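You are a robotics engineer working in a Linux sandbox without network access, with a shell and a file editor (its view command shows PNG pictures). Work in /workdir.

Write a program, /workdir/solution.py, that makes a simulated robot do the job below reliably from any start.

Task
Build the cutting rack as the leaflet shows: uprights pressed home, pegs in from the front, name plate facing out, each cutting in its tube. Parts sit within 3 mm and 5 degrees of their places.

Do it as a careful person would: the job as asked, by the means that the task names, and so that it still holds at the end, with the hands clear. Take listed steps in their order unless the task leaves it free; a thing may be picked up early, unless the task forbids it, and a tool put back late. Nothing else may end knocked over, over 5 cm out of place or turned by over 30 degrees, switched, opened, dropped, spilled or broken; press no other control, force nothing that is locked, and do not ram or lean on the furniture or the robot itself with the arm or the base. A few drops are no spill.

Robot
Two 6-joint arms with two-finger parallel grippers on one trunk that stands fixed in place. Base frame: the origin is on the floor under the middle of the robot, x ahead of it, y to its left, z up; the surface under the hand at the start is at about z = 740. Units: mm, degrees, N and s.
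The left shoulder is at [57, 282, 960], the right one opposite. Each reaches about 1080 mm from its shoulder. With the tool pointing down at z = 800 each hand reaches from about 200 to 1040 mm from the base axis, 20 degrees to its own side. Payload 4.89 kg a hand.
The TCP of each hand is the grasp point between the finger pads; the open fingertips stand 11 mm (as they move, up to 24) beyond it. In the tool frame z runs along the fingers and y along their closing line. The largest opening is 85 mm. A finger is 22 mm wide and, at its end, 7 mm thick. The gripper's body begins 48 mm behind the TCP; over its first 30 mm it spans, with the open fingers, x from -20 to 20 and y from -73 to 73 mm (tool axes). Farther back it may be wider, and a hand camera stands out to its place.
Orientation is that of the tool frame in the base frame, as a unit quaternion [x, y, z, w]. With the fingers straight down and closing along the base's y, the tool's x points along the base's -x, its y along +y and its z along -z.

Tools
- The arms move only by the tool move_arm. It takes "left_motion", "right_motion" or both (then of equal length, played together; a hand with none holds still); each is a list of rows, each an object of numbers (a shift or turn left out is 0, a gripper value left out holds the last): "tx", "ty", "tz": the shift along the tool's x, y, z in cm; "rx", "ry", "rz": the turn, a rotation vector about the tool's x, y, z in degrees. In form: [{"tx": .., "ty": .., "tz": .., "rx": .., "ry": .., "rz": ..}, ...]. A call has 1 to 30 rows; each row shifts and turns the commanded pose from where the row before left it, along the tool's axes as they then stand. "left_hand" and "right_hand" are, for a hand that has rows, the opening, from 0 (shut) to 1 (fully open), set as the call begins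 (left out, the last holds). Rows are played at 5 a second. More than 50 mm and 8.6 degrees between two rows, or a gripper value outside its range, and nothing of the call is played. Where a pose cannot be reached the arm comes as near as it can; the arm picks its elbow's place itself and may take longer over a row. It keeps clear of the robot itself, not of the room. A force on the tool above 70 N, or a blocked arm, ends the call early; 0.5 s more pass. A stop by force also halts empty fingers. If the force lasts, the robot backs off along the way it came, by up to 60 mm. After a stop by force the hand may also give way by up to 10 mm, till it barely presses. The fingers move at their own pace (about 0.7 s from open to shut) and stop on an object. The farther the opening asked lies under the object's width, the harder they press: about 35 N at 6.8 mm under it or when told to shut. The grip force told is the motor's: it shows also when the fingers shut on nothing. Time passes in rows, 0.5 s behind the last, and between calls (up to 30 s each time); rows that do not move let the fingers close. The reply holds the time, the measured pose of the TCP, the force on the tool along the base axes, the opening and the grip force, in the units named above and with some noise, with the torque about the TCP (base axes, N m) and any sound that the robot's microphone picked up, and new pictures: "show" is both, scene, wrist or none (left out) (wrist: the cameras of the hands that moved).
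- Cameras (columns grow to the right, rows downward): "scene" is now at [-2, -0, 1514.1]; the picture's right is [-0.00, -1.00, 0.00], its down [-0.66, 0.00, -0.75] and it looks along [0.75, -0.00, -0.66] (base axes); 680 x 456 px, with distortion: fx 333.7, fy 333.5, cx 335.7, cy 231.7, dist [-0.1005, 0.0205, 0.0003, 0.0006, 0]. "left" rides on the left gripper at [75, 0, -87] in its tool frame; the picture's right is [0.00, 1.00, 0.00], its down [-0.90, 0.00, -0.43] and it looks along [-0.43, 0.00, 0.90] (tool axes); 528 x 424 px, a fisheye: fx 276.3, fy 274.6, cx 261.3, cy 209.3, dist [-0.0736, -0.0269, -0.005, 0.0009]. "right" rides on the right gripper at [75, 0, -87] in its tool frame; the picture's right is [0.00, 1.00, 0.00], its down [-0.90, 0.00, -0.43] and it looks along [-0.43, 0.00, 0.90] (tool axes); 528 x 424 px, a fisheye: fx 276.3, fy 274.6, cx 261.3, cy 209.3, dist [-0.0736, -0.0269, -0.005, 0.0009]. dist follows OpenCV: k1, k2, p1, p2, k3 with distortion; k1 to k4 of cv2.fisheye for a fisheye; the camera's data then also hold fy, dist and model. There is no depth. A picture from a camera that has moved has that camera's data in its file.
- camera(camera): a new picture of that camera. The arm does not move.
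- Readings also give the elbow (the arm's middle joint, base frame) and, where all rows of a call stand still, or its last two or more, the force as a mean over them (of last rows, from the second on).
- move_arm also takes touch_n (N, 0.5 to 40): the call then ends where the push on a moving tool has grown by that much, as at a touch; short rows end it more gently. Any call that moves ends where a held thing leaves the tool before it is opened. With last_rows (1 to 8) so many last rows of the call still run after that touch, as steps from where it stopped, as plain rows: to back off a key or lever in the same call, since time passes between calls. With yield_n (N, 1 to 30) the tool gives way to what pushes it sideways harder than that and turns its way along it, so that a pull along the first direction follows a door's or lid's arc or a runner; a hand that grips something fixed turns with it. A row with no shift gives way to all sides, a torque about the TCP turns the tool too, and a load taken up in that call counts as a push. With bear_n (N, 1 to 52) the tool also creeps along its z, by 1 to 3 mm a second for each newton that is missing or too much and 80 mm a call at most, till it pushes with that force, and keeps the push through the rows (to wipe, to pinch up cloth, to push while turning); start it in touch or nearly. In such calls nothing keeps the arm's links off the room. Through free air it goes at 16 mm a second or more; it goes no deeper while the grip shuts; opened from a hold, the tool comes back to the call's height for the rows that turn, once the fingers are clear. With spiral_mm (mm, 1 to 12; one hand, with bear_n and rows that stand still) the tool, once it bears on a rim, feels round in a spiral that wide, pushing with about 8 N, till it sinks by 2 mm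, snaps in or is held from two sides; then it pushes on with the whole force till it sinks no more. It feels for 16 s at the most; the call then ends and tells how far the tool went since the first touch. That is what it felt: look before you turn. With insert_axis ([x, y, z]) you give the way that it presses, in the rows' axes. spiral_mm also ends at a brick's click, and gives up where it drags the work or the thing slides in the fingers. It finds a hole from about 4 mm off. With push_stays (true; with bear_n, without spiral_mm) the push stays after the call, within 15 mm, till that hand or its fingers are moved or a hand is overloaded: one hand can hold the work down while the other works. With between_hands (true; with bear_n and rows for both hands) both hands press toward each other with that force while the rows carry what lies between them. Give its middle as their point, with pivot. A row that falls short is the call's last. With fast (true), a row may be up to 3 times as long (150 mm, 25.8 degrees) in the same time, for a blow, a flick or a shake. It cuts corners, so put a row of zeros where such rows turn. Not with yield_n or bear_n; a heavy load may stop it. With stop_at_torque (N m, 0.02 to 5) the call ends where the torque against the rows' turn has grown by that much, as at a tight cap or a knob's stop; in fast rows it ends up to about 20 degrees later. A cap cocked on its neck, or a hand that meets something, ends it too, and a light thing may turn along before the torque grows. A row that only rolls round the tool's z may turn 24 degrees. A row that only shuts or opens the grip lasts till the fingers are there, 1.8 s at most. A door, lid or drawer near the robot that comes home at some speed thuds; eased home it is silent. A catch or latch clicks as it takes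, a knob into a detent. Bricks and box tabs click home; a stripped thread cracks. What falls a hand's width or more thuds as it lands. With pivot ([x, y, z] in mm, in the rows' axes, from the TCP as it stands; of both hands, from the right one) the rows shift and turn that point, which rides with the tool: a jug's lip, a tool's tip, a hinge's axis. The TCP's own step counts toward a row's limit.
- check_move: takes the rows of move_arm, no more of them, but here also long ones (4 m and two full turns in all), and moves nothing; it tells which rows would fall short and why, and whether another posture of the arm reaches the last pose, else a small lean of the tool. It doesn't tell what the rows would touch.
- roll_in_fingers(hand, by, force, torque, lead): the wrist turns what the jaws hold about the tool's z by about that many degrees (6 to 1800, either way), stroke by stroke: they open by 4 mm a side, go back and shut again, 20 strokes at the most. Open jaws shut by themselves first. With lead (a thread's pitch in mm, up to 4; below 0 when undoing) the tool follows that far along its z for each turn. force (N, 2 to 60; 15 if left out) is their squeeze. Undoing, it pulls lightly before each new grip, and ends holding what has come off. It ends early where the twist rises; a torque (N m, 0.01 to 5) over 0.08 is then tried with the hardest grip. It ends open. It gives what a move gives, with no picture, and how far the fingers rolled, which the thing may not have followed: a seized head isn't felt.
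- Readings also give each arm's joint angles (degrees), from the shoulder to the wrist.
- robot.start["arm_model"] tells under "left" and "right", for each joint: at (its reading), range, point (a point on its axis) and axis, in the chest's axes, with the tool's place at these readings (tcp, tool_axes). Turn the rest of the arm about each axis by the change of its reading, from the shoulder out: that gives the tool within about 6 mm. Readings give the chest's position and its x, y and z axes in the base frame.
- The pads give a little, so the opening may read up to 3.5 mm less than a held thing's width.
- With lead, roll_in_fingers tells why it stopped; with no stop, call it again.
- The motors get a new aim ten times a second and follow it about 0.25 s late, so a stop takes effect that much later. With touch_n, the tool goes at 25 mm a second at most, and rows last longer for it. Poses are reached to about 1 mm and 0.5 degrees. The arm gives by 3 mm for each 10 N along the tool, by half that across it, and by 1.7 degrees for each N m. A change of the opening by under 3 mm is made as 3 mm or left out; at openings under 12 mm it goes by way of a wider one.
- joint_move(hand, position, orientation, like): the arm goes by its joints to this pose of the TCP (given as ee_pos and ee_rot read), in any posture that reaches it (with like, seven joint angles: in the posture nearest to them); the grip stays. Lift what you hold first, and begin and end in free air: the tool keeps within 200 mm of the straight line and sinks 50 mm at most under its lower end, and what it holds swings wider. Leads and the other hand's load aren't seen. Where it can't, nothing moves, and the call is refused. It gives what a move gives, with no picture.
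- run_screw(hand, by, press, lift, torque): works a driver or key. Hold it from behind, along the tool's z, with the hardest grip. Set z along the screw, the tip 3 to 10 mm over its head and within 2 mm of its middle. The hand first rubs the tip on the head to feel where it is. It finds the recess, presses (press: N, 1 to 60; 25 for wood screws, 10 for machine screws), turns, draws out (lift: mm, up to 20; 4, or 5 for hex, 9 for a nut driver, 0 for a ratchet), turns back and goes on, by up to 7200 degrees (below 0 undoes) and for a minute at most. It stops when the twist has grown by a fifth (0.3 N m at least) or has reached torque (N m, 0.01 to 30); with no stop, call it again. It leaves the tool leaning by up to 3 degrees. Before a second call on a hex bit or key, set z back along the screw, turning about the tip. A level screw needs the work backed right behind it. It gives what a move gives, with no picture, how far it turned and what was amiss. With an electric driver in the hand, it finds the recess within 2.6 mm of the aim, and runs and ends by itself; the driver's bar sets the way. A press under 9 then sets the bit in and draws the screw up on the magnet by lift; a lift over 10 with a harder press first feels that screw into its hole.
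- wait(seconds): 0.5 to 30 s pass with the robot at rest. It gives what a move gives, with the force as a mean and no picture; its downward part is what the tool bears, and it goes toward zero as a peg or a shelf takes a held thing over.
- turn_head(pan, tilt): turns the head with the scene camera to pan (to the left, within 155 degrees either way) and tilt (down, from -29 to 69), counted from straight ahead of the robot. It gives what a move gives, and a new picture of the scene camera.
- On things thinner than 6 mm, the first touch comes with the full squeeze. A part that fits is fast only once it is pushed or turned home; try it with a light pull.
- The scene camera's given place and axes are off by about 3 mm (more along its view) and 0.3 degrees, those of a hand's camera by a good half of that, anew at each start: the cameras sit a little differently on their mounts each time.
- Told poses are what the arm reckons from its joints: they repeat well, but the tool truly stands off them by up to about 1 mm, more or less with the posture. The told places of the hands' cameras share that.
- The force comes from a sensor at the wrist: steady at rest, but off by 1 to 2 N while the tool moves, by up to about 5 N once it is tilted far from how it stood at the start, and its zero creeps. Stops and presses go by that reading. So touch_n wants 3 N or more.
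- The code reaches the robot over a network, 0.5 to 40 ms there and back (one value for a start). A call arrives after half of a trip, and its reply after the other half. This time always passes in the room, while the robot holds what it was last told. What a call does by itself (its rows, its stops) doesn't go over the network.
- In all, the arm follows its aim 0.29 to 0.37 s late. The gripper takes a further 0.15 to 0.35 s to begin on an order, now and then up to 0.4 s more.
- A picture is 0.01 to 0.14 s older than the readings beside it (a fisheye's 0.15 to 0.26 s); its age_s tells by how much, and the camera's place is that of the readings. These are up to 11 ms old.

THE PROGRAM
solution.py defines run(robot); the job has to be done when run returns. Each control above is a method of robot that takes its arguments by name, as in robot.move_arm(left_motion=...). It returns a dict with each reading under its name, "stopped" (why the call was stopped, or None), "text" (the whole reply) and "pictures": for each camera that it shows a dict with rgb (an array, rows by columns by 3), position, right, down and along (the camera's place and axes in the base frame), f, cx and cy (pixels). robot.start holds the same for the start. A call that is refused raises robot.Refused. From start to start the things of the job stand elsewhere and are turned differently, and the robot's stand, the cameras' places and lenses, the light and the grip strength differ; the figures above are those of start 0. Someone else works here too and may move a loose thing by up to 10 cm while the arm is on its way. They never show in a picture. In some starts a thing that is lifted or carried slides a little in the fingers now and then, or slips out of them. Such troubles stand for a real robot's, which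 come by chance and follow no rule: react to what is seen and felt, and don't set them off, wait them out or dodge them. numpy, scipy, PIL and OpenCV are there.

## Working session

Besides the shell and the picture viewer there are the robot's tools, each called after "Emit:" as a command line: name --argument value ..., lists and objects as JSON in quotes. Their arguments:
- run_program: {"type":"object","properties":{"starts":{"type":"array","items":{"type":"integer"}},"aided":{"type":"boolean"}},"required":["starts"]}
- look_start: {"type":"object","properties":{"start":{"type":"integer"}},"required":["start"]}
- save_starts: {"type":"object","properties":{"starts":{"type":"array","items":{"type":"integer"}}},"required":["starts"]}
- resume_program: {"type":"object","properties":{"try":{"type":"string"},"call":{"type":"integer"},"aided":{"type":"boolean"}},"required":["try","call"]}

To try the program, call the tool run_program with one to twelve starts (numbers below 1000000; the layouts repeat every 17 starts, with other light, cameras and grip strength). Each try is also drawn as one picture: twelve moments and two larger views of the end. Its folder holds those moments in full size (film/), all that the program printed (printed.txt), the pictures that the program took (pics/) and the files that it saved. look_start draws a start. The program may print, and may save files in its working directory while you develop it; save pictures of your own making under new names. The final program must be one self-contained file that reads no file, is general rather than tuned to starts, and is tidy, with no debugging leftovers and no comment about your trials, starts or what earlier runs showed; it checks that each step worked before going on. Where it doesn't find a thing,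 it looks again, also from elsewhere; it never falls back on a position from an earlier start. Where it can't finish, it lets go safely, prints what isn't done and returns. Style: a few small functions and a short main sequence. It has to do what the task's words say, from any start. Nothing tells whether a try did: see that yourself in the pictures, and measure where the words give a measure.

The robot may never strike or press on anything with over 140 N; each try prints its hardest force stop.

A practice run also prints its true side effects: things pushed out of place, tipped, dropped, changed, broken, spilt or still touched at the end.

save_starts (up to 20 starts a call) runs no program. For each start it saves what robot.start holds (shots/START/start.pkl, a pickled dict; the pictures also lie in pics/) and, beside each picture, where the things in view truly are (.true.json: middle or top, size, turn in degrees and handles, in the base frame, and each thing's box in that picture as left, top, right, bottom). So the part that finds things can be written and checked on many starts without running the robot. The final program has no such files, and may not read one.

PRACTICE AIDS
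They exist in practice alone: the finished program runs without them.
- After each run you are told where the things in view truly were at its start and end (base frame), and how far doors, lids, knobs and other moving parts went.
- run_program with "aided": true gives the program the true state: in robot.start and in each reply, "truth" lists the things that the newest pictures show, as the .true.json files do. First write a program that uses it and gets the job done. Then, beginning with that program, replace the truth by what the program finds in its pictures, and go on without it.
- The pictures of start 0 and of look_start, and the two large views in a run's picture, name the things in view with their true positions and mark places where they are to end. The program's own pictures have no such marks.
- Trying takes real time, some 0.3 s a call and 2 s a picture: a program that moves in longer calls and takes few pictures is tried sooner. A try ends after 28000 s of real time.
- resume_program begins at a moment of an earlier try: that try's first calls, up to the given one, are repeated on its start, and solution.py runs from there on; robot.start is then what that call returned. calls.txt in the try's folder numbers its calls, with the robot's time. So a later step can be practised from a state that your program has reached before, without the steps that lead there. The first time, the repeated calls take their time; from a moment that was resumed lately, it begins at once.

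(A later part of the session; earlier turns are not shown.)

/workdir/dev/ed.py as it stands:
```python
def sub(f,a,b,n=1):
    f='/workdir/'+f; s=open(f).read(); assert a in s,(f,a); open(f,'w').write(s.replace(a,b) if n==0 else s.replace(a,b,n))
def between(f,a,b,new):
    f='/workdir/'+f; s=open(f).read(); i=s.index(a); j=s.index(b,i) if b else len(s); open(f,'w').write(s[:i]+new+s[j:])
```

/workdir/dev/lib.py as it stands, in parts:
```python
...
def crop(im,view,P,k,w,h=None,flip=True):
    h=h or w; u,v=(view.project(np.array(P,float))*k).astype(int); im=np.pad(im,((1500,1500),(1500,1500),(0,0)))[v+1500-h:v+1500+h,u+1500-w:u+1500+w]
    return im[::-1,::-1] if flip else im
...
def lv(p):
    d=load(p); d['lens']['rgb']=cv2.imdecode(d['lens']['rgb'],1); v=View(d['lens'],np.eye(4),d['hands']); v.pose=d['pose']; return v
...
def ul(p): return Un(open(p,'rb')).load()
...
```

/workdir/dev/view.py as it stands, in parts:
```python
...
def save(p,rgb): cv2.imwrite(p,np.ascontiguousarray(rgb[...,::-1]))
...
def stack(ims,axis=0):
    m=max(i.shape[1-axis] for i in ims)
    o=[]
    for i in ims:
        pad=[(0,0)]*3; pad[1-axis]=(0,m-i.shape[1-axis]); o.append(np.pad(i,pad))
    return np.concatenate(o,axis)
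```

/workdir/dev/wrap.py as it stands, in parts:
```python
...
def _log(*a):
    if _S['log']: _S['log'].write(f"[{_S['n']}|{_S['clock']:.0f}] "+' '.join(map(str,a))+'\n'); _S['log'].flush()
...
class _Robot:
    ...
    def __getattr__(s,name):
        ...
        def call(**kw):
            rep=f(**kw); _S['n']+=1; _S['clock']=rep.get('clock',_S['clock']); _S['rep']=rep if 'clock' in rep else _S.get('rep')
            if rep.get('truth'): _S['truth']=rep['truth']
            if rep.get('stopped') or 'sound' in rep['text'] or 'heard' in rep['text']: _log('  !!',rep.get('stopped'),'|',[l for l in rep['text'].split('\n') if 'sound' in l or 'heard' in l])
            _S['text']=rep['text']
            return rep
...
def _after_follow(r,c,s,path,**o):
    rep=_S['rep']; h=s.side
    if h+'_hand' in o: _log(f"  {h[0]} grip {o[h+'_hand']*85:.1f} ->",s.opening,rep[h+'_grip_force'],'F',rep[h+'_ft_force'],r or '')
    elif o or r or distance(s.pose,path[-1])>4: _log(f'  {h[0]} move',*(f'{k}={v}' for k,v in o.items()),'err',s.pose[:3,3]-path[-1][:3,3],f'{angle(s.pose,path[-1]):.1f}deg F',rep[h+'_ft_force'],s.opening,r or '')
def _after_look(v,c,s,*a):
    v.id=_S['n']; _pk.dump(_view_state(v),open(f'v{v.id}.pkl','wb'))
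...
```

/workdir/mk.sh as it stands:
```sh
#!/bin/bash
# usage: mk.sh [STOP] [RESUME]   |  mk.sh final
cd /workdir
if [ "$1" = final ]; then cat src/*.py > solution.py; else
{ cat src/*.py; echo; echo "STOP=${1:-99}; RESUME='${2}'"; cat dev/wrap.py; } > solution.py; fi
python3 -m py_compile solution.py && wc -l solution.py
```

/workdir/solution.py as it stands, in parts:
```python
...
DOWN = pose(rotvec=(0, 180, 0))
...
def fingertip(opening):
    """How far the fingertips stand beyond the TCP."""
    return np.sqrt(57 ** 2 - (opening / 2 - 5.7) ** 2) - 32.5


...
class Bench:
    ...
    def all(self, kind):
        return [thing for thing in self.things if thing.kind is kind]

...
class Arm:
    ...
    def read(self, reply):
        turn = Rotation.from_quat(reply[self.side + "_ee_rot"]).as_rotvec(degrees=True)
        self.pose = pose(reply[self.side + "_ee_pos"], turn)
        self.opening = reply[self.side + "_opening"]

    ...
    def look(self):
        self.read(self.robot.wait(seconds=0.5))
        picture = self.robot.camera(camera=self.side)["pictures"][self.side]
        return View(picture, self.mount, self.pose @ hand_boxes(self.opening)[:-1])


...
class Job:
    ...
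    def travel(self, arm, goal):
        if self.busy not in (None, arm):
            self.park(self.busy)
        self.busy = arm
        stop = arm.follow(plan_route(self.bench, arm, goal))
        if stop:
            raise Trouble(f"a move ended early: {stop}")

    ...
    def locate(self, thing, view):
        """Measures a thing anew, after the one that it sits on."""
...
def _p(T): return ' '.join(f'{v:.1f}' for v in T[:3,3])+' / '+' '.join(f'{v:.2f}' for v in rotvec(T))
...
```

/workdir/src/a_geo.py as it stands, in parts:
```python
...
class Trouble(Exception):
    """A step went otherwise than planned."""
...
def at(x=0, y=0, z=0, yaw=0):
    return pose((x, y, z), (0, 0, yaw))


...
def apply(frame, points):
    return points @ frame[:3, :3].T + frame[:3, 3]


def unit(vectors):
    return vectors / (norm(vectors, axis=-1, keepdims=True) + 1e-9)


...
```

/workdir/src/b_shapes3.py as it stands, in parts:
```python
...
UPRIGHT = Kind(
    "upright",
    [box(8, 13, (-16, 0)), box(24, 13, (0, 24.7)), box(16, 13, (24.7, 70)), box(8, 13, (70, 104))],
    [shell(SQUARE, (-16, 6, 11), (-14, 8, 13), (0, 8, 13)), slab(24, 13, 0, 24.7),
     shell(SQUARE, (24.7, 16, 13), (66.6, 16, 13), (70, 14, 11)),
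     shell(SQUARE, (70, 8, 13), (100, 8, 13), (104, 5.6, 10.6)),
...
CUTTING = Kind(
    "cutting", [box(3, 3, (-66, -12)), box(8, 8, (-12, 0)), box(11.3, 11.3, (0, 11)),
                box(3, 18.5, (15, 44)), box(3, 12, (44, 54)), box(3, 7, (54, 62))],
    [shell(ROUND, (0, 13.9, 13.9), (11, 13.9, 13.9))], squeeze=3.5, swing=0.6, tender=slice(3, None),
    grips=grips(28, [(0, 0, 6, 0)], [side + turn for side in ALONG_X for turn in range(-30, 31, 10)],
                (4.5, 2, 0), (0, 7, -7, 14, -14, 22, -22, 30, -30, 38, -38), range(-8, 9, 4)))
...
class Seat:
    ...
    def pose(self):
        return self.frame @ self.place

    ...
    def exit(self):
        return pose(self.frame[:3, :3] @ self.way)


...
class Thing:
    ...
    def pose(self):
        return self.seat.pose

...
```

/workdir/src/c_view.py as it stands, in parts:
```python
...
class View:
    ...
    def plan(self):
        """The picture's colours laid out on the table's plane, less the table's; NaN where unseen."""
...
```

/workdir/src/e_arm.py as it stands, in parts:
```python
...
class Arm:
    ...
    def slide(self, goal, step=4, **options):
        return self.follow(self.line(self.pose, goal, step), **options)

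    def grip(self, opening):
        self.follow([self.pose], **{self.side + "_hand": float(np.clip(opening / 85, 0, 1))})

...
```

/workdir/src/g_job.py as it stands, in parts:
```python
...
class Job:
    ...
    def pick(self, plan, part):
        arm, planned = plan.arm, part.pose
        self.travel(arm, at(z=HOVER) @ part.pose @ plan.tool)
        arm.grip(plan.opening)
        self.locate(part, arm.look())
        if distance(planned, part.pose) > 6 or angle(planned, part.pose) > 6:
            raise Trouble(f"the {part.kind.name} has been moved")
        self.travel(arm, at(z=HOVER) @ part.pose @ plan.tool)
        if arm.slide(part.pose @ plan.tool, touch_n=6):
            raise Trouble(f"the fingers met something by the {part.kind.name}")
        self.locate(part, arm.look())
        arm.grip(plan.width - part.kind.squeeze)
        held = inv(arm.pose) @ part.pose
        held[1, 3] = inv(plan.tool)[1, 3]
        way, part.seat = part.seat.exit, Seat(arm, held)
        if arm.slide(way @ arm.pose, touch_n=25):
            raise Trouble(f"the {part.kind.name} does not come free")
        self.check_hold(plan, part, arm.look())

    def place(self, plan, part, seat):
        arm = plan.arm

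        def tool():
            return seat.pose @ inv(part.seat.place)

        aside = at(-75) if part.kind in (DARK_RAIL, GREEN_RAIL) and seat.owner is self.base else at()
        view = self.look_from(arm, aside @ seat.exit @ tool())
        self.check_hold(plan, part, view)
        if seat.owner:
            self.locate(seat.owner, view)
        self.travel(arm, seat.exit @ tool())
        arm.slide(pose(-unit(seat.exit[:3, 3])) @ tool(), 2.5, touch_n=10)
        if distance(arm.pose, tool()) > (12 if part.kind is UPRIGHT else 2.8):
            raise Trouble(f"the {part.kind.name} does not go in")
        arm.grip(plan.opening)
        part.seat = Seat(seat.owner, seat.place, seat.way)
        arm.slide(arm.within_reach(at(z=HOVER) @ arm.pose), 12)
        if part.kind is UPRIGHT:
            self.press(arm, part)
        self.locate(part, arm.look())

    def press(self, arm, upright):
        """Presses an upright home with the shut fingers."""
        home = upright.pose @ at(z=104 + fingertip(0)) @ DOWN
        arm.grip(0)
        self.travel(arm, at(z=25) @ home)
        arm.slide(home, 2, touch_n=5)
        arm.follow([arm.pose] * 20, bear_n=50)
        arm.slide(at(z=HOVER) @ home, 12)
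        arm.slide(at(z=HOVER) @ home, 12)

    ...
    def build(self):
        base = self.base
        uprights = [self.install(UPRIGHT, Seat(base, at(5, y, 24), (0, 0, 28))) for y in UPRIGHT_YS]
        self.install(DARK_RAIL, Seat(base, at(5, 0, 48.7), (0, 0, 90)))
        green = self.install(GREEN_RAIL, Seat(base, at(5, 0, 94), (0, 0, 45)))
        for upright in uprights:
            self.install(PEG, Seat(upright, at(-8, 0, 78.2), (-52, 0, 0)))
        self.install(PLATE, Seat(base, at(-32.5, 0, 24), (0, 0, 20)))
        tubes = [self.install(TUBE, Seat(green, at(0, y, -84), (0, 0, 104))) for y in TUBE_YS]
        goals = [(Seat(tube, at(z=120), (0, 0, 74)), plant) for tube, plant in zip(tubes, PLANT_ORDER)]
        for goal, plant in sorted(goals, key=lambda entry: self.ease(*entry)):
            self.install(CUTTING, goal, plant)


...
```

```bash
cd /workdir && grep -v '^  ' runs/012_start0/log.txt | cut -c1-150 | grep -v 'grip [0-9.]* -> [0-9.]* 0\.' | grep -v 'holder sup\|n=6\|n=25'
```

```text
[225|0] === STEP 7 tube (resume call 225) real 0
[225|0] PICK tube  [861.5 316.5 748. ] left cost 1.5 w 25 o 39 at [ -0.    0.  119.1] z [0.0, -0.0, -1.0] yaw -60 spare 95
[230|404]   fit1 v230 tube sup 0.88 d 0.0 -0.0 0.0 / 0.02 0.05 -0.00
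[234|411]   fit3 v234 tube sup 0.88 d 0.0 -0.0 0.1 / -0.01 -0.00 -0.00
[235|413]   l grip 17.0 -> 24.8 34.5 F [0.4, -0.2, 0.3] 
[238|416]   fit4 v238 tube HELD sup 0.88 d -0.2 0.2 -0.2 / 0.00 -0.00 -0.00
[238|416] PLACE tube [857.5 185.9 750.3]
[241|420]   fit5 v241 tube HELD sup 0.94 d 0.2 0.3 0.0 / 0.00 0.00 -0.00
[241|420]   fit6 v241 base sup 0.73 d -0.2 -0.6 0.0 / 0.00 0.00 0.15  at 846.2 55.5 -2.50
[241|420]   fit7 v241 green rail sup 0.76 d 0.0 0.0 0.0 / 0.34 0.06 0.17
[244|431]   l move touch_n=10 err [ 0.1 -0.3  0.1] 0.5deg F [0.7, 0.7, 0.2] 24.8 
[248|434]   fit8 v248 base sup 0.70 d -0.9 -0.0 0.0 / 0.00 0.00 -0.21  at 845.4 55.4 -2.71
[248|434]   fit9 v248 tube sup 0.75 d -0.0 0.2 -0.1 / -0.64 -0.06 -0.00
[248|434] === STEP 8 tube (resume call 248) real 45
[248|434] PICK tube  [807.  315.6 748. ] left cost 1.5 w 25 o 39 at [ -0.    0.  119.1] z [0.0, 0.0, -1.0] yaw 1 spare 149
[252|439]   fit11 v252 tube sup 0.96 d 0.0 -0.0 0.0 / -0.04 -0.02 -0.00
[256|445]   fit13 v256 tube sup 0.94 d 0.0 -0.0 0.0 / -0.03 0.05 -0.00
[257|447]   l grip 17.0 -> 24.8 34.9 F [0.6, -0.8, 0.6] 
[260|451]   fit14 v260 tube HELD sup 0.92 d 0.4 0.4 -0.0 / 0.00 -0.00 0.00
[260|451] PLACE tube [853.9 133.8 750.8]
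[263|455]   fit15 v263 tube HELD sup 0.93 d -0.1 -0.1 -0.1 / 0.00 0.00 -0.00
[263|455]   fit16 v263 base sup 0.69 d 0.5 -0.2 0.0 / 0.00 0.00 0.28  at 845.9 55.2 -2.43
[263|455]   fit17 v263 green rail sup 0.71 d 0.0 -0.1 -0.0 / -0.13 0.37 0.00
[266|466]   l move touch_n=10 err [0.1 0.1 0. ] 0.4deg F [0.2, 0.2, 0.5] 24.8 
[270|470]   fit18 v270 base sup 0.67 d -0.0 0.2 -0.0 / 0.00 0.00 -0.01  at 845.9 55.4 -2.43
[270|470]   fit19 v270 tube sup 0.88 d -0.2 0.0 -0.1 / -0.09 -0.64 0.00
[270|470] === STEP 9 tube (resume call 270) real 90
[270|470] PICK tube  [751.9 315.5 748. ] left cost 2.3 w 25 o 39 at [ -0.    0.  119.1] z [0.0, 0.0, -1.0] yaw 0 spare 203
[274|474]   fit21 v274 tube sup 0.98 d 0.0 -0.0 0.0 / -0.02 -0.01 -0.00
[278|480]   fit23 v278 tube sup 0.98 d -0.0 0.0 -0.1 / 0.01 -0.02 0.00
[279|482]   l grip 17.0 -> 24.8 34.0 F [0.7, -0.1, 0.5] 
[282|486]   fit24 v282 tube HELD sup 0.93 d -0.2 0.7 -0.4 / 0.00 0.00 0.00
[282|486] PLACE tube [851.4  81.6 750.4]
[285|490]   fit25 v285 tube HELD sup 0.89 d 0.1 0.1 0.0 / 0.00 0.00 0.00
[285|490]   fit26 v285 base sup 0.69 d 0.1 -0.1 -0.0 / 0.00 0.00 -0.01  at 846.0 55.4 -2.45
[285|490]   fit27 v285 green rail sup 0.72 d -0.0 -0.3 -0.2 / -0.03 -0.13 -0.17
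[287|494]   !! stopped in row 12 (left hand): the force on the tool changed by as much as was asked; the commanded pose now lies on the row's line, as
[287|494]   l move touch_n=10 err [ 0.1  0.1 87.3] 0.3deg F [0.7, -0.8, -0.1] 24.8 stopped in row 12 (left hand): the force on the tool changed by as 
[287|494] TROUBLE in place : the tube does not go in
[287|494] Traceback (most recent call last):
<run_path>.Trouble: the tube does not go in

[287|494] END real 118
```

```bash
cd /workdir/dev && python3 - <<'E'
from ed import *
g='src/g_job.py'
sub(g,"at(0, y, -84), (0, 0, 104)","at(0, y, -87), (0, 0, 106)")
between(g,"        arm.slide(pose(-unit(seat.exit","        arm.grip(plan.opening)\n        part.seat",'''        if self.insert(arm, part, seat) > (12 if part.kind is UPRIGHT else 1.8):
            raise Trouble(f"the {part.kind.name} does not go in")
''')
sub(g,"    def press(self, arm, upright):",'''    def insert(self, arm, part, seat):
        """Slides the part into its seat, past light touches while that gains way; tells what is left to go."""
        way = seat.exit[:3, 3]

        def to(out):
            return pose(seat.pose[:3, 3] + out * unit(way) - part.pose[:3, 3]) @ arm.pose

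        before, left = np.inf, norm(way)
        arm.slide(to(left - 6), 3)
        while 1 < left < before - 1:
            arm.slide(to(-1), 2.5, touch_n=5 if part.kind is CUTTING else 12)
            before, left = left, (part.pose - seat.pose)[:3, 3] @ unit(way)
        return left

    def press(self, arm, upright):''')
sub('dev/wrap.py',"s.opening,r or '')\ndef","s.opening,(r or '')[:18])\ndef")
sub('dev/wrap.py',"""if rep.get('stopped') or 'sound' in rep['text'] or 'heard' in rep['text']: _log('  !!',rep.get('stopped'),""","""if (rep.get('stopped') and 'as much as was asked' not in rep['stopped']) or 'sound' in rep['text'] or 'heard' in rep['text']: _log('  !!',(rep.get('stopped') or '')[:150],""")
E
cd ..; cat > lg.sh <<'E'
#!/bin/bash
# brief log
grep -v '^  ' /workdir/runs/$1*/log.txt -h | cut -c1-150 | grep -v 'grip [0-9.]* -> [0-9.]* 0\.' | grep -v 'holder sup\|n=6 \|n=25 '
E
chmod +x lg.sh; ./mk.sh 99 /workdir/runs/012_start0/ck9.pkl
```

```text
1077 solution.py
```

Emit:
resume_program --try "012_start0" --call 270

```text
start 0: the program ran to its end; ended at 637 s after 103 calls; force stops 0; side effects: rack shoot broken; picture: runs/013_start0/film.png
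truly, at the start (base frame, mm): rack base middle [846.0, 56.0, 756.0], turned -93.0 degrees; locking peg middle [785.0, 388.0, 749.0], turned -108.0 degrees; locking peg middle [818.0, 463.0, 749.0], turned -63.0 degrees; dark rail middle [720.0, 54.0, 756.0], turned -93.0 degrees; green rail middle [988.0, 46.0, 756.0], turned -90.0 degrees; rooting tube middle [752.0, 315.0, 808.0], turned -90.0 degrees; pothos cutting middle [818.0, -329.0, 812.0], turned -107.0 degrees; rooting tube middle [807.0, 315.0, 808.0], turned -90.0 degrees; inch plant cutting middle [1016.0, 458.0, 812.0], turned -85.0 degrees; rooting tube middle [862.0, 316.0, 808.0], turned -90.0 degrees; coleus cutting middle [897.0, 447.0, 812.0], turned -85.0 degrees; rooting tube middle [745.0, -208.0, 808.0], turned -94.0 degrees; pothos cutting middle [933.0, -364.0, 812.0], turned -107.0 degrees; rooting tube middle [800.0, -212.0, 808.0], turned -94.0 degrees; inch plant cutting middle [956.0, 452.0, 812.0], turned -85.0 degrees; rooting tube middle [854.0, -216.0, 808.0], turned -94.0 degrees
truly, at the end (base frame, mm): rack base middle [846.0, 56.0, 756.0], turned -93.0 degrees; locking peg middle [857.0, 231.0, 851.0], turned -92.0 degrees; locking peg middle [841.0, -119.0, 851.0], turned -92.0 degrees; dark rail middle [851.0, 55.0, 793.0], turned -92.0 degrees; green rail middle [851.0, 55.0, 838.0], turned -93.0 degrees; rooting tube middle [852.0, 81.0, 807.0], turned -93.0 degrees; pothos cutting middle [818.0, -329.0, 812.0], turned -107.0 degrees; rooting tube middle [854.0, 133.0, 807.0], turned -92.0 degrees; inch plant cutting middle [1016.0, 458.0, 812.0], turned -85.0 degrees; rooting tube middle [857.0, 185.0, 807.0], turned -92.0 degrees; coleus cutting middle [897.0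, 447.0, 812.0], turned -85.0 degrees; rooting tube middle [846.0, -74.0, 807.0], turned -92.0 degrees; pothos cutting middle [933.0, -364.0, 812.0], turned -107.0 degrees; rooting tube middle [848.0, -23.0, 807.0], turned -92.0 degrees; inch plant cutting middle [956.0, 452.0, 812.0], turned -85.0 degrees; rooting tube middle [850.0, 30.0, 807.0], turned -92.0 degrees
<run_path>.Trouble: the cutting does not come free
```

```bash
cd /workdir && grep 'move touch_n=12' runs/013_start0/log.txt | cut -c1-120;  sed -n '/STEP 13/,$p' runs/013_start0/log.txt | grep -v '^  ' | cut -c1-250; cat runs/007_start0/log.txt | tail -15 | cut -c1-200
```

```text
[289|502]   l move touch_n=12 err [0.4 0.4 1.2] 0.3deg F [0.3, 2.4, 2.9] 24.8 
[313|546]   r move touch_n=12 err [0.  0.2 1.7] 0.2deg F [-1.6, -0.4, 4.9] 24.8 
[336|583]   r move touch_n=12 err [0.3 0.5 1.8] 0.0deg F [-0.2, -0.2, 2.0] 24.8 
[359|619]   r move touch_n=12 err [0.1 0.1 1. ] 0.0deg F [-0.9, -0.5, 2.9] 24.8 
[363|623] === STEP 13 cutting (resume call 363) real 193
[363|623] PICK cutting pothos [ 818.6 -328.8  815. ] right cost 4.7 w 28 o 42 at [-0.5 -2.9 29.7] z [0.06, 0.11, -0.99] yaw 63 spare 162
[365|628]   r grip 42.0 -> 42.0 0.2 F [0.8, -0.4, 1.5] 
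[367|629]   fit40 v367 cutting block sup 0.82 d -0.2 0.8 0.0 / 0.00 0.00 0.17  at 875.8 -345.6 -16.87
[367|629]   fit41 v367 cutting sup 0.66 d -0.1 0.0 -0.0 / 0.10 -0.06 0.00
[369|634]   r move touch_n=6 err [ 0.4 -0.7 -0.9] 0.2deg F [-0.3, -1.0, 0.7] 42.0 
[371|635]   fit42 v371 cutting block sup 0.80 d 0.1 -0.0 0.0 / 0.00 0.00 0.03  at 875.9 -345.7 -16.84
[371|635]   fit43 v371 cutting sup 0.78 d -0.1 -0.0 0.0 / 0.09 -0.06 -0.00
[372|636]   r grip 24.5 -> 20.8 20.1 F [-0.2, -1.0, 1.4] 
[373|637]   !! stopped in row 3 (right hand): the held thing left the tool; the commanded pose is now the measured one | []
[373|637]   r move touch_n=25 err [ -0.4   0.3 -65.2] 0.0deg F [-0.6, -1.0, 0.4] 24.4 stopped in row 3 (
[373|637] TROUBLE in pick : the cutting does not come free
[373|637] Traceback (most recent call last):
<run_path>.Trouble: the cutting does not come free

[373|637] END real 206
('left', array([897, 447, 850]), array([ 0.5,  0.1, -0.5]), [0.5, 0.3, -0.8], None)
('left', array([897, 447, 853]), array([-0.6,  0. ,  0. ]), [0.5, -0.6, -0.7], None)
('left', array([897, 447, 856]), array([-0.6,  0.1, -0.2]), [0.5, -0.3, -0.8], None)
('left', array([897, 447, 859]), array([ 0.7, -0.7,  0.2]), [0.7, 0.0, -1.1], None)
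('left', array([897, 447, 941]), array([-0.7,  0.3,  0.2]), [0.4, -0.2, -0.5], None)
('left', array([ 700,  417, 1040]), array([ 0.1, -1.6, -0.2]), [0.7, 0.2, -0.6], None)
('left', array([ 680,  120, 1040]), array([ 0.7, -0.8, -0.5]), [0.0, 0.5, -0.7], None)
('left', array([ 680,  120, 1040]), array([ 0.2,  0.4, -0.3]), [0.6, 0.4, 0.0], None)
('left', array([ 680,  120, 1080]), array([-0.2,  0.5, -0.6]), [0.8, 0.1, -0.8], None)
('left', array([ 680,  120, 1080]), array([-0.3,  0.6,  0.7]), [0.6, -0.3, -0.5], None)
('left', array([ 700,  417, 1040]), array([-1.4, -0.7, -1. ]), [0.1, -1.1, -0.2], None)
('left', array([897, 447, 941]), array([ 0.6, -0.1,  1.6]), [0.4, -0.5, -0.7], None)
('left', array([897. , 447. , 841.5]), array([ 1. ,  0.4, -0.1]), [0.7, -0.4, 2.7], None)
('left', array([897, 447, 911]), array([ 0.3, -0.4,  0. ]), [0.6, 0.0, -0.7], None)
('left', array([ 877,  447, 1000]), array([-0.1, -0.2, -0.7]), [0.7, -0.1, -0.4], None)
```

```bash
cd /workdir && cat > dev/x1.py <<'E'

def _exp(j):
    cs=sorted(j.bench.all(CUTTING),key=lambda t:(t.pose[1,3]>0,t.pose[0,3])); arm=j.arms[1]
    c=cs[0]; tool=at(0,0,6,90)@DOWN@at(z=4.5-fingertip(28))
    j.travel(arm,at(z=70)@c.pose@tool); arm.grip(36); j.locate(c,arm.look()); j.travel(arm,at(z=70)@c.pose@tool)
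    arm.slide(c.pose@tool,touch_n=6); j.locate(c,arm.look()); _log('rel',_p(inv(arm.pose)@c.pose))
    for a in np.arange(29.2,25.5,-0.4):
        arm.grip(a); r=j.robot.wait(seconds=1); _log('   after wait',r['right_opening'],r['right_grip_force'])
        f=r['right_grip_force']
        if f>3: arm.look()
        arm.grip(36)
        if f>12: break
    arm.look(); arm.slide(at(z=70)@arm.pose)
    raise KeyboardInterrupt
Job.build=_exp
E
./mk.sh 99 /workdir/runs/013_start0/ck13.pkl; cat dev/x1.py >> solution.py
```

```text
1077 solution.py
```

Emit:
resume_program --try "013_start0" --call 363

```text
start 0: the program ran to its end; ended at 678 s after 41 calls; force stops 0; side effects: none; picture: runs/014_start0/film.png
truly, at the start (base frame, mm): rack base middle [846.0, 56.0, 756.0], turned -93.0 degrees; locking peg middle [785.0, 388.0, 749.0], turned -108.0 degrees; locking peg middle [818.0, 463.0, 749.0], turned -63.0 degrees; dark rail middle [720.0, 54.0, 756.0], turned -93.0 degrees; green rail middle [988.0, 46.0, 756.0], turned -90.0 degrees; rooting tube middle [752.0, 315.0, 808.0], turned -90.0 degrees; pothos cutting middle [818.0, -329.0, 812.0], turned -107.0 degrees; rooting tube middle [807.0, 315.0, 808.0], turned -90.0 degrees; inch plant cutting middle [1016.0, 458.0, 812.0], turned -85.0 degrees; rooting tube middle [862.0, 316.0, 808.0], turned -90.0 degrees; coleus cutting middle [897.0, 447.0, 812.0], turned -85.0 degrees; rooting tube middle [745.0, -208.0, 808.0], turned -94.0 degrees; pothos cutting middle [933.0, -364.0, 812.0], turned -107.0 degrees; rooting tube middle [800.0, -212.0, 808.0], turned -94.0 degrees; inch plant cutting middle [956.0, 452.0, 812.0], turned -85.0 degrees; rooting tube middle [854.0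, -216.0, 808.0], turned -94.0 degrees
truly, at the end (base frame, mm): rack base middle [846.0, 56.0, 756.0], turned -93.0 degrees; locking peg middle [857.0, 231.0, 851.0], turned -92.0 degrees; locking peg middle [841.0, -119.0, 851.0], turned -92.0 degrees; dark rail middle [851.0, 55.0, 793.0], turned -92.0 degrees; green rail middle [851.0, 55.0, 838.0], turned -93.0 degrees; rooting tube middle [852.0, 81.0, 807.0], turned -93.0 degrees; pothos cutting middle [818.0, -329.0, 812.0], turned -107.0 degrees; rooting tube middle [854.0, 133.0, 807.0], turned -92.0 degrees; inch plant cutting middle [1016.0, 458.0, 812.0], turned -85.0 degrees; rooting tube middle [857.0, 185.0, 807.0], turned -92.0 degrees; coleus cutting middle [897.0, 447.0, 812.0], turned -85.0 degrees; rooting tube middle [846.0, -74.0, 807.0], turned -92.0 degrees; pothos cutting middle [933.0, -364.0, 812.0], turned -107.0 degrees; rooting tube middle [848.0, -23.0, 807.0], turned -92.0 degrees; inch plant cutting middle [956.0, 452.0, 812.0], turned -85.0 degrees; rooting tube middle [850.0, 30.0, 807.0], turned -92.0 degrees
```

```bash
cd /workdir; cut -c1-140 runs/014_start0/log.txt
```

```text
[365|627]   r grip 36.0 -> 36.0 0.1 F [-0.4, -0.3, 1.7] 
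[367|628]   fit0 v367 cutting block sup 0.84 d -0.1 0.5 0.0 / 0.00 0.00 0.16  at 875.8 -345.9 -16.89
[367|628]   fit1 v367 cutting sup 0.70 d -0.1 -0.2 -0.0 / 0.14 -0.01 -0.00
[369|633]   r move touch_n=6 err [-0.4  0.2 -0.2] 0.4deg F [-0.2, 0.4, 1.9] 36.0 
[371|634]   fit2 v371 cutting block sup 0.81 d 0.1 0.5 0.0 / 0.00 0.00 -0.03  at 875.9 -345.4 -16.91
[371|634]   fit3 v371 cutting sup 0.84 d -0.3 -0.1 0.0 / 0.04 -0.06 -0.01
[371|634] rel -0.5 0.0 25.3 / -127.59 126.69 0.06
[372|636]   r grip 29.2 -> 28.8 0.1 F [-0.1, 0.5, 0.6] 
[373|637]    after wait 28.8 0.0
[374|638]   r grip 36.0 -> 36.0 0.0 F [-0.4, 0.3, 0.7] 
[375|639]   r grip 28.8 -> 28.8 0.0 F [-0.4, 0.4, 0.9] 
[376|641]    after wait 28.8 0.0
[377|642]   r grip 36.0 -> 36.0 0.0 F [-0.5, 0.3, 0.8] 
[378|643]   r grip 28.4 -> 28.8 0.1 F [-0.2, 0.3, 0.7] 
[379|644]    after wait 28.8 0.1
[380|645]   r grip 36.0 -> 36.0 0.0 F [0.0, 0.4, 0.7] 
[381|647]   r grip 28.0 -> 28.0 0.0 F [-0.4, 0.2, 1.1] 
[382|648]    after wait 28.0 0.2
[383|649]   r grip 36.0 -> 36.0 0.1 F [-0.3, 0.4, 0.7] 
[384|650]   r grip 27.6 -> 28.0 0.1 F [-0.6, 0.2, 0.8] 
[385|652]    after wait 28.0 0.0
[386|653]   r grip 36.0 -> 36.0 0.1 F [-0.2, 0.0, 0.6] 
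[387|654]   r grip 27.2 -> 27.2 0.7 F [-0.6, 0.3, 0.5] 
[388|656]    after wait 27.2 0.7
[389|657]   r grip 36.0 -> 36.0 0.1 F [-0.5, 0.3, 1.0] 
[390|658]   r grip 26.8 -> 27.2 0.6 F [-0.4, 0.0, 0.5] 
[391|660]    after wait 27.2 1.0
[392|661]   r grip 36.0 -> 36.0 0.1 F [-0.3, 0.1, 0.8] 
[393|662]   r grip 26.4 -> 26.4 0.7 F [-0.2, 0.4, 0.8] 
[394|664]    after wait 26.4 0.5
[395|664]   r grip 36.0 -> 36.4 0.0 F [-0.2, 0.6, 0.9] 
[396|666]   r grip 26.0 -> 25.2 2.2 F [-0.4, 0.3, 1.7] 
[397|667]    after wait 25.2 2.1
[398|669]   r grip 36.0 -> 35.6 0.0 F [-0.5, 0.2, 0.8] 
[399|670]   !! stopped in row 1 (right hand): the held thing left the tool; the commanded pose is now the measured one | []
[399|670]   r grip 25.6 -> 26.0 0.0 F [-0.7, 0.5, 0.6] stopped in row 1 (right hand): the held thing left the tool; the commanded pose is no
[400|672]    after wait 26.0 0.0
[401|673]   r grip 36.0 -> 36.0 0.0 F [-0.4, 0.4, 1.0] 
[404|678] END real 50
```

```bash
cd /workdir/dev && ls ../runs/014_start0/v*.pkl; cat > v1.py <<'E'
from lib import *
run='/workdir/runs/014_start0'; ims=[]
b,t,ids,spread,frame=ul(f'{run}/f3.pkl')
for f in sorted(glob.glob(run+'/v*.pkl'))[1:]:
    v=lv(f); k=4; raw=cv2.resize(v.lens['rgb'],None,fx=k,fy=k,interpolation=cv2.INTER_CUBIC)
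    ims.append(crop(raw,v,apply(t.pose,np.array([0,0,20])),k,250,250))
save('/workdir/tmp/a.png',stack(ims,1))
E
python3 v1.py
```

```text
../runs/014_start0/v367.pkl
../runs/014_start0/v371.pkl
../runs/014_start0/v403.pkl
```

View /workdir/tmp/a.png

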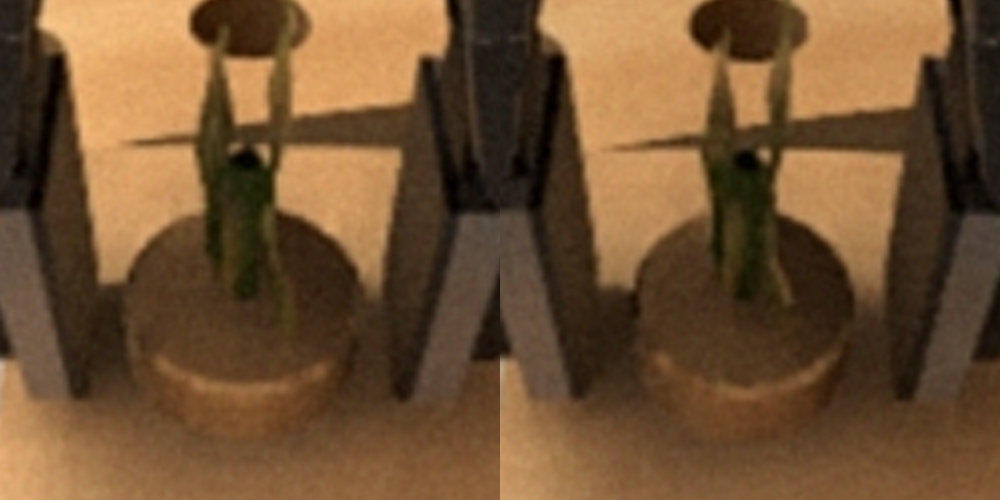

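```bash
cd /workdir && cat > dev/x1.py <<'E'

def _exp(j):
    cs=sorted(j.bench.all(CUTTING),key=lambda t:(t.pose[1,3]>0,t.pose[0,3]))
    for c,arm,a in zip(cs,[j.arms[1]]*3+[j.arms[0]]*2,(27.6,27.2,26.6,27.4,26.9)):
        h=arm.side; _log('=====',c.plant,a)
        def rd(t,s=0.5):
            r=j.robot.wait(seconds=s); _log('    ',t,r[h+'_opening'],r[h+'_grip_force'],r[h+'_ft_force'])
        tool=at(0,0,6,90)@DOWN@at(z=4.5-fingertip(28))
        j.travel(arm,at(z=70)@c.pose@tool); arm.grip(35); j.locate(c,arm.look()); j.travel(arm,at(z=70)@c.pose@tool)
        arm.slide(c.pose@tool,touch_n=6); j.locate(c,arm.look()); _log('rel',_p(inv(arm.pose)@c.pose))
        arm.grip(a); rd('gripped'); rd('later',2); T=arm.pose
        arm.slide(at(z=8)@T,2); rd('up8'); arm.slide(at(z=74)@T,6); rd('up74'); arm.look()
        arm.slide(at(-100,0,100)@T,25); arm.slide(at(z=74)@T,25); rd('carried'); arm.look()
        arm.slide(T,3,touch_n=4); rd('down'); arm.grip(35); arm.look(); arm.slide(at(z=70)@arm.pose,12)
    raise KeyboardInterrupt
Job.build=_exp
E
./mk.sh 99 /workdir/runs/013_start0/ck13.pkl; cat dev/x1.py >> solution.py
```

```text
1077 solution.py
```

Emit:
resume_program --try "013_start0" --call 363

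```text
start 0: the program ran to its end; ended at 819 s after 141 calls; force stops 0; side effects: none; picture: runs/015_start0/film.png
truly, at the start (base frame, mm): rack base middle [846.0, 56.0, 756.0], turned -93.0 degrees; locking peg middle [785.0, 388.0, 749.0], turned -108.0 degrees; locking peg middle [818.0, 463.0, 749.0], turned -63.0 degrees; dark rail middle [720.0, 54.0, 756.0], turned -93.0 degrees; green rail middle [988.0, 46.0, 756.0], turned -90.0 degrees; rooting tube middle [752.0, 315.0, 808.0], turned -90.0 degrees; pothos cutting middle [818.0, -329.0, 812.0], turned -107.0 degrees; rooting tube middle [807.0, 315.0, 808.0], turned -90.0 degrees; inch plant cutting middle [1016.0, 458.0, 812.0], turned -85.0 degrees; rooting tube middle [862.0, 316.0, 808.0], turned -90.0 degrees; coleus cutting middle [897.0, 447.0, 812.0], turned -85.0 degrees; rooting tube middle [745.0, -208.0, 808.0], turned -94.0 degrees; pothos cutting middle [933.0, -364.0, 812.0], turned -107.0 degrees; rooting tube middle [800.0, -212.0, 808.0], turned -94.0 degrees; inch plant cutting middle [956.0, 452.0, 812.0], turned -85.0 degrees; rooting tube middle [854.0, -216.0, 808.0], turned -94.0 degrees
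truly, at the end (base frame, mm): rack base middle [846.0, 56.0, 756.0], turned -93.0 degrees; locking peg middle [857.0, 231.0, 851.0], turned -92.0 degrees; locking peg middle [841.0, -119.0, 851.0], turned -92.0 degrees; dark rail middle [851.0, 55.0, 793.0], turned -92.0 degrees; green rail middle [851.0, 55.0, 838.0], turned -93.0 degrees; rooting tube middle [852.0, 81.0, 807.0], turned -93.0 degrees; pothos cutting middle [817.0, -329.0, 812.0], turned -141.0 degrees; rooting tube middle [854.0, 133.0, 807.0], turned -92.0 degrees; inch plant cutting middle [1016.0, 458.0, 812.0], turned -85.0 degrees; rooting tube middle [857.0, 185.0, 807.0], turned -92.0 degrees; coleus cutting middle [897.0, 447.0, 812.0], turned -70.0 degrees; rooting tube middle [846.0, -74.0, 807.0], turned -92.0 degrees; pothos cutting middle [932.0, -364.0, 812.0], turned -107.0 degrees; rooting tube middle [848.0, -23.0, 807.0], turned -92.0 degrees; inch plant cutting middle [847.0, 468.0, 754.0], turned -26.0 degrees; rooting tube middle [850.0, 30.0, 807.0], turned -92.0 degrees
```

```bash
cd /workdir && grep -v 'fit\|grip 35\|n=6' runs/015_start0/log.txt | sed 's/^\[[0-9|]*\] *//' | cut -c1-90 | sed 's/stopped in row.*tool.*/LEFT/'
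```

```text
===== pothos 27.6
rel 0.1 0.5 25.1 / -127.55 126.92 0.08
r grip 27.6 -> 28.0 0.1 F [-0.7, -0.4, 1.1] 
gripped 28.0 0.1 [-0.6, -0.1, 1.3]
later 28.0 0.1 [-0.3, -0.3, 0.5]
up8 28.0 0.0 [0.2, -0.2, 0.1]
up74 28.0 0.0 [0.5, 0.6, 0.7]
carried 28.0 0.1 [-0.4, -0.4, 1.6]
r move touch_n=4 err [-0.3  0.3 -0.8] 0.1deg F [-1.1, 0.5, 0.6] 27.6 
down 27.6 0.1 [-0.9, 0.3, -0.1]
===== coleus 27.2
rel 0.4 0.3 25.3 / -127.29 126.94 -0.10
r grip 27.2 -> 27.2 0.3 F [-0.3, -0.6, 1.1] 
gripped 27.2 0.1 [-0.3, -0.4, 1.1]
later 27.2 0.6 [-0.3, -0.4, 1.4]
up8 27.2 0.5 [-0.5, -0.5, 0.3]
up74 27.2 0.6 [-0.8, 0.3, 0.1]
carried 27.2 0.6 [-0.6, -0.2, 0.0]
r move touch_n=4 err [-0.9 -0.1 -0.6] 0.3deg F [-0.8, 0.6, 2.1] 27.2 
down 27.2 0.2 [-0.9, 0.1, 1.5]
===== pothos 26.6
rel 0.4 0.3 26.0 / -127.03 126.94 0.00
r grip 26.6 -> 27.2 0.6 F [-0.8, -0.4, 0.0] 
gripped 27.2 0.7 [-1.0, -0.5, 0.5]
later 27.2 0.3 [-0.5, -0.5, 0.3]
up8 27.2 0.8 [-0.3, 0.3, 0.7]
up74 27.2 1.3 [-0.4, -0.5, 1.1]
carried 27.2 0.6 [-0.6, -0.3, 1.3]
r move touch_n=4 err [-0.1 -0.1 -0.3] 0.0deg F [0.6, -0.7, 2.6] 27.2 
down 27.2 0.4 [0.7, -0.9, 2.0]
===== coleus 27.4
rel -0.5 0.5 25.1 / -127.03 127.05 -0.22
l grip 27.4 -> 27.6 0.1 F [0.0, -0.8, 0.9] 
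gripped 27.6 0.0 [0.0, -0.3, 0.8]
later 27.6 0.0 [-0.2, -1.0, 0.7]
up8 27.6 0.1 [0.1, -0.4, -0.1]
up74 27.6 0.1 [-0.1, -0.1, -0.7]
carried 27.6 0.0 [-0.5, 0.0, -0.2]
l move touch_n=4 err [ 0.2 -0.4 -0.4] 0.0deg F [0.0, -0.7, 0.7] 27.6 
down 27.6 0.1 [-0.1, -0.6, 0.8]
===== inch plant 26.9
rel -0.7 0.4 25.3 / -127.43 126.66 0.09
l grip 26.9 -> 27.2 0.9 F [0.2, -0.1, 0.5] 
gripped 27.2 0.7 [-0.1, -0.3, 0.5]
later 27.2 0.3 [-0.2, -0.1, 0.5]
up8 27.2 0.3 [-0.7, -0.7, -0.9]
up74 27.2 0.7 [0.3, -0.8, -0.4]
!!  | ['heard: thud']
carried 26.8 0.1 [-0.8, -0.1, -0.1]
l move touch_n=4 err [-0.6 -0.4 -0.5] 0.0deg F [-0.6, -0.7, 1.0] 26.8 
down 26.8 0.0 [-0.8, -0.8, 0.7]
END real 177
```

```bash
cd /workdir && cat > dev/x1.py <<'E'

def _exp(j):
    def g(arm,a,n=1):
        h=arm.side; out=[]
        r=j.robot.move_arm(**{h+'_motion':[{}],h+'_hand':a/85}); out.append((r[h+'_opening'],r[h+'_grip_force'])); arm.read(r)
        for _ in range(n):
            r=j.robot.wait(seconds=0.5); out.append((r[h+'_opening'],r[h+'_grip_force']))
        return ' '.join(f'{o}/{f}' for o,f in out)
    arm=j.arms[1]; s=''
    for a in np.arange(28,25.1,-0.2):
        g(arm,35,0); s+=f' {a:.1f}:'+g(arm,a,0).split('/')[0]
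    _log('X air',s)
    t=j.done[-1]; T=at(*t.pose[:3,3])@at(0,0,108,90)@DOWN@at(z=10-fingertip(25))
    j.travel(arm,at(z=70)@T); arm.grip(35); arm.slide(T,touch_n=6)
    for a in np.arange(25.0,22.9,-0.2):
        _log(f'X tube {a:.1f}',g(arm,a,2)); g(arm,32,0)
    arm.slide(at(z=70)@arm.pose,12)
    cs=sorted(j.bench.all(CUTTING),key=lambda t:(t.pose[1,3]>0,t.pose[0,3]))
    for c,arm,a in zip(cs,[j.arms[1]]*3+[j.arms[0]]*2,(26.4,26.1,25.8,26.5,26.1)):
        tool=at(0,0,6,90)@DOWN@at(z=4.5-fingertip(28))
        j.travel(arm,at(z=70)@c.pose@tool); arm.grip(35); j.locate(c,arm.look()); j.travel(arm,at(z=70)@c.pose@tool)
        arm.slide(c.pose@tool,touch_n=6); arm.look()
        _log('X',arm.side,c.plant,a,g(arm,a,6)); arm.look()
        arm.grip(35); arm.look(); arm.slide(at(z=70)@arm.pose,12)
    raise KeyboardInterrupt
Job.build=_exp
E
./mk.sh 99 /workdir/runs/013_start0/ck13.pkl; cat dev/x1.py >> solution.py
```

```text
1077 solution.py
```

Emit:
resume_program --try "013_start0" --call 363

```text
start 0: the program ran to its end; ended at 834 s after 184 calls; force stops 0; side effects: none; picture: runs/016_start0/film.png
truly, at the start (base frame, mm): rack base middle [846.0, 56.0, 756.0], turned -93.0 degrees; locking peg middle [785.0, 388.0, 749.0], turned -108.0 degrees; locking peg middle [818.0, 463.0, 749.0], turned -63.0 degrees; dark rail middle [720.0, 54.0, 756.0], turned -93.0 degrees; green rail middle [988.0, 46.0, 756.0], turned -90.0 degrees; rooting tube middle [752.0, 315.0, 808.0], turned -90.0 degrees; pothos cutting middle [818.0, -329.0, 812.0], turned -107.0 degrees; rooting tube middle [807.0, 315.0, 808.0], turned -90.0 degrees; inch plant cutting middle [1016.0, 458.0, 812.0], turned -85.0 degrees; rooting tube middle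 [862.0, 316.0, 808.0], turned -90.0 degrees; coleus cutting middle [897.0, 447.0, 812.0], turned -85.0 degrees; rooting tube middle [745.0, -208.0, 808.0], turned -94.0 degrees; pothos cutting middle [933.0, -364.0, 812.0], turned -107.0 degrees; rooting tube middle [800.0, -212.0, 808.0], turned -94.0 degrees; inch plant cutting middle [956.0, 452.0, 812.0], turned -85.0 degrees; rooting tube middle [854.0, -216.0, 808.0], turned -94.0 degrees
truly, at the end (base frame, mm): rack base middle [846.0, 56.0, 756.0], turned -93.0 degrees; locking peg middle [856.0, 231.0, 851.0], turned -92.0 degrees; locking peg middle [841.0, -119.0, 851.0], turned -92.0 degrees; dark rail middle [851.0, 55.0, 793.0], turned -92.0 degrees; green rail middle [851.0, 55.0, 838.0], turned -93.0 degrees; rooting tube middle [852.0, 81.0, 807.0], turned -93.0 degrees; pothos cutting middle [818.0, -329.0, 812.0], turned -107.0 degrees; rooting tube middle [854.0, 133.0, 807.0], turned -92.0 degrees; inch plant cutting middle [1016.0, 458.0, 812.0], turned -85.0 degrees; rooting tube middle [857.0, 185.0, 807.0], turned -92.0 degrees; coleus cutting middle [897.0, 447.0, 812.0], turned -85.0 degrees; rooting tube middle [845.0, -75.0, 807.0], turned -92.0 degrees; pothos cutting middle [933.0, -364.0, 812.0], turned -107.0 degrees; rooting tube middle [848.0, -23.0, 807.0], turned -92.0 degrees; inch plant cutting middle [957.0, 452.0, 812.0], turned -85.0 degrees; rooting tube middle [850.0, 30.0, 807.0], turned -92.0 degrees
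```

```bash
cd /workdir && grep 'X \|!!' runs/016_start0/log.txt | sed 's/^\[[0-9|]*\] *//' | cut -c1-220
```

```text
X air  28.0:28.0 27.8:28.0 27.6:28.0 27.4:28.0 27.2:26.8 27.0:26.8 26.8:26.8 26.6:26.8 26.4:26.8 26.2:26.0 26.0:26.0 25.8:26.0 25.6:26.0 25.4:26.0 25.2:24.8
X tube 25.0 24.8/0.2 24.8/0.3 24.8/0.2
X tube 24.8 24.8/0.1 24.8/0.4 24.8/0.2
X tube 24.6 24.8/0.0 24.8/0.0 24.8/0.0
X tube 24.4 24.8/2.6 24.8/2.9 24.8/2.3
X tube 24.2 24.8/0.6 24.8/0.6 24.8/0.2
X tube 24.0 24.8/2.7 24.8/2.6 24.8/2.7
X tube 23.8 24.8/3.3 24.8/3.2 24.8/3.3
X tube 23.6 24.8/16.0 24.8/34.1 24.8/33.8
X tube 23.4 24.8/20.2 24.8/20.2 24.8/19.8
X tube 23.2 24.8/20.1 24.8/20.4 24.8/20.1
X tube 23.0 24.8/20.4 24.8/20.3 24.8/20.2
X right pothos 26.4 26.4/0.3 26.4/0.6 26.4/1.1 26.4/0.2 26.4/0.7 26.4/0.9 26.4/0.8
X right coleus 26.1 26.4/1.1 26.4/0.1 26.4/0.1 26.4/0.3 26.4/0.8 26.4/0.6 26.4/0.8
X right pothos 25.8 26.0/1.2 26.0/1.1 26.0/1.0 26.0/1.0 26.0/1.4 26.0/0.9 26.0/1.1
X left coleus 26.5 27.2/0.2 27.2/0.6 27.2/0.6 27.2/0.4 27.2/0.5 27.2/0.4 27.2/0.5
X left inch plant 26.1 26.4/0.9 26.4/0.3 26.4/0.9 26.4/0.5 26.4/1.3 26.4/0.3 26.4/0.2
```

```bash
cd /workdir/dev && cat > v1.py <<'E'
from lib import *
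run='/workdir/runs/015_start0'; ims=[]
fs=sorted(glob.glob(run+'/v*.pkl'),key=lambda f:int(f.split('/v')[-1][:-4]))
for f in fs:
    v=lv(f); im=v.lens['rgb'][::-1,::-1][90:270,205:325]; ims.append(cv2.resize(np.ascontiguousarray(im),None,fx=1.25,fy=1.25,interpolation=cv2.INTER_CUBIC))
cols=[stack(ims[i+1:i+5]) for i in range(0,25,5)]
save('/workdir/tmp/a.png',stack(cols,1))
E
python3 v1.py
```

```text
(no output)
```

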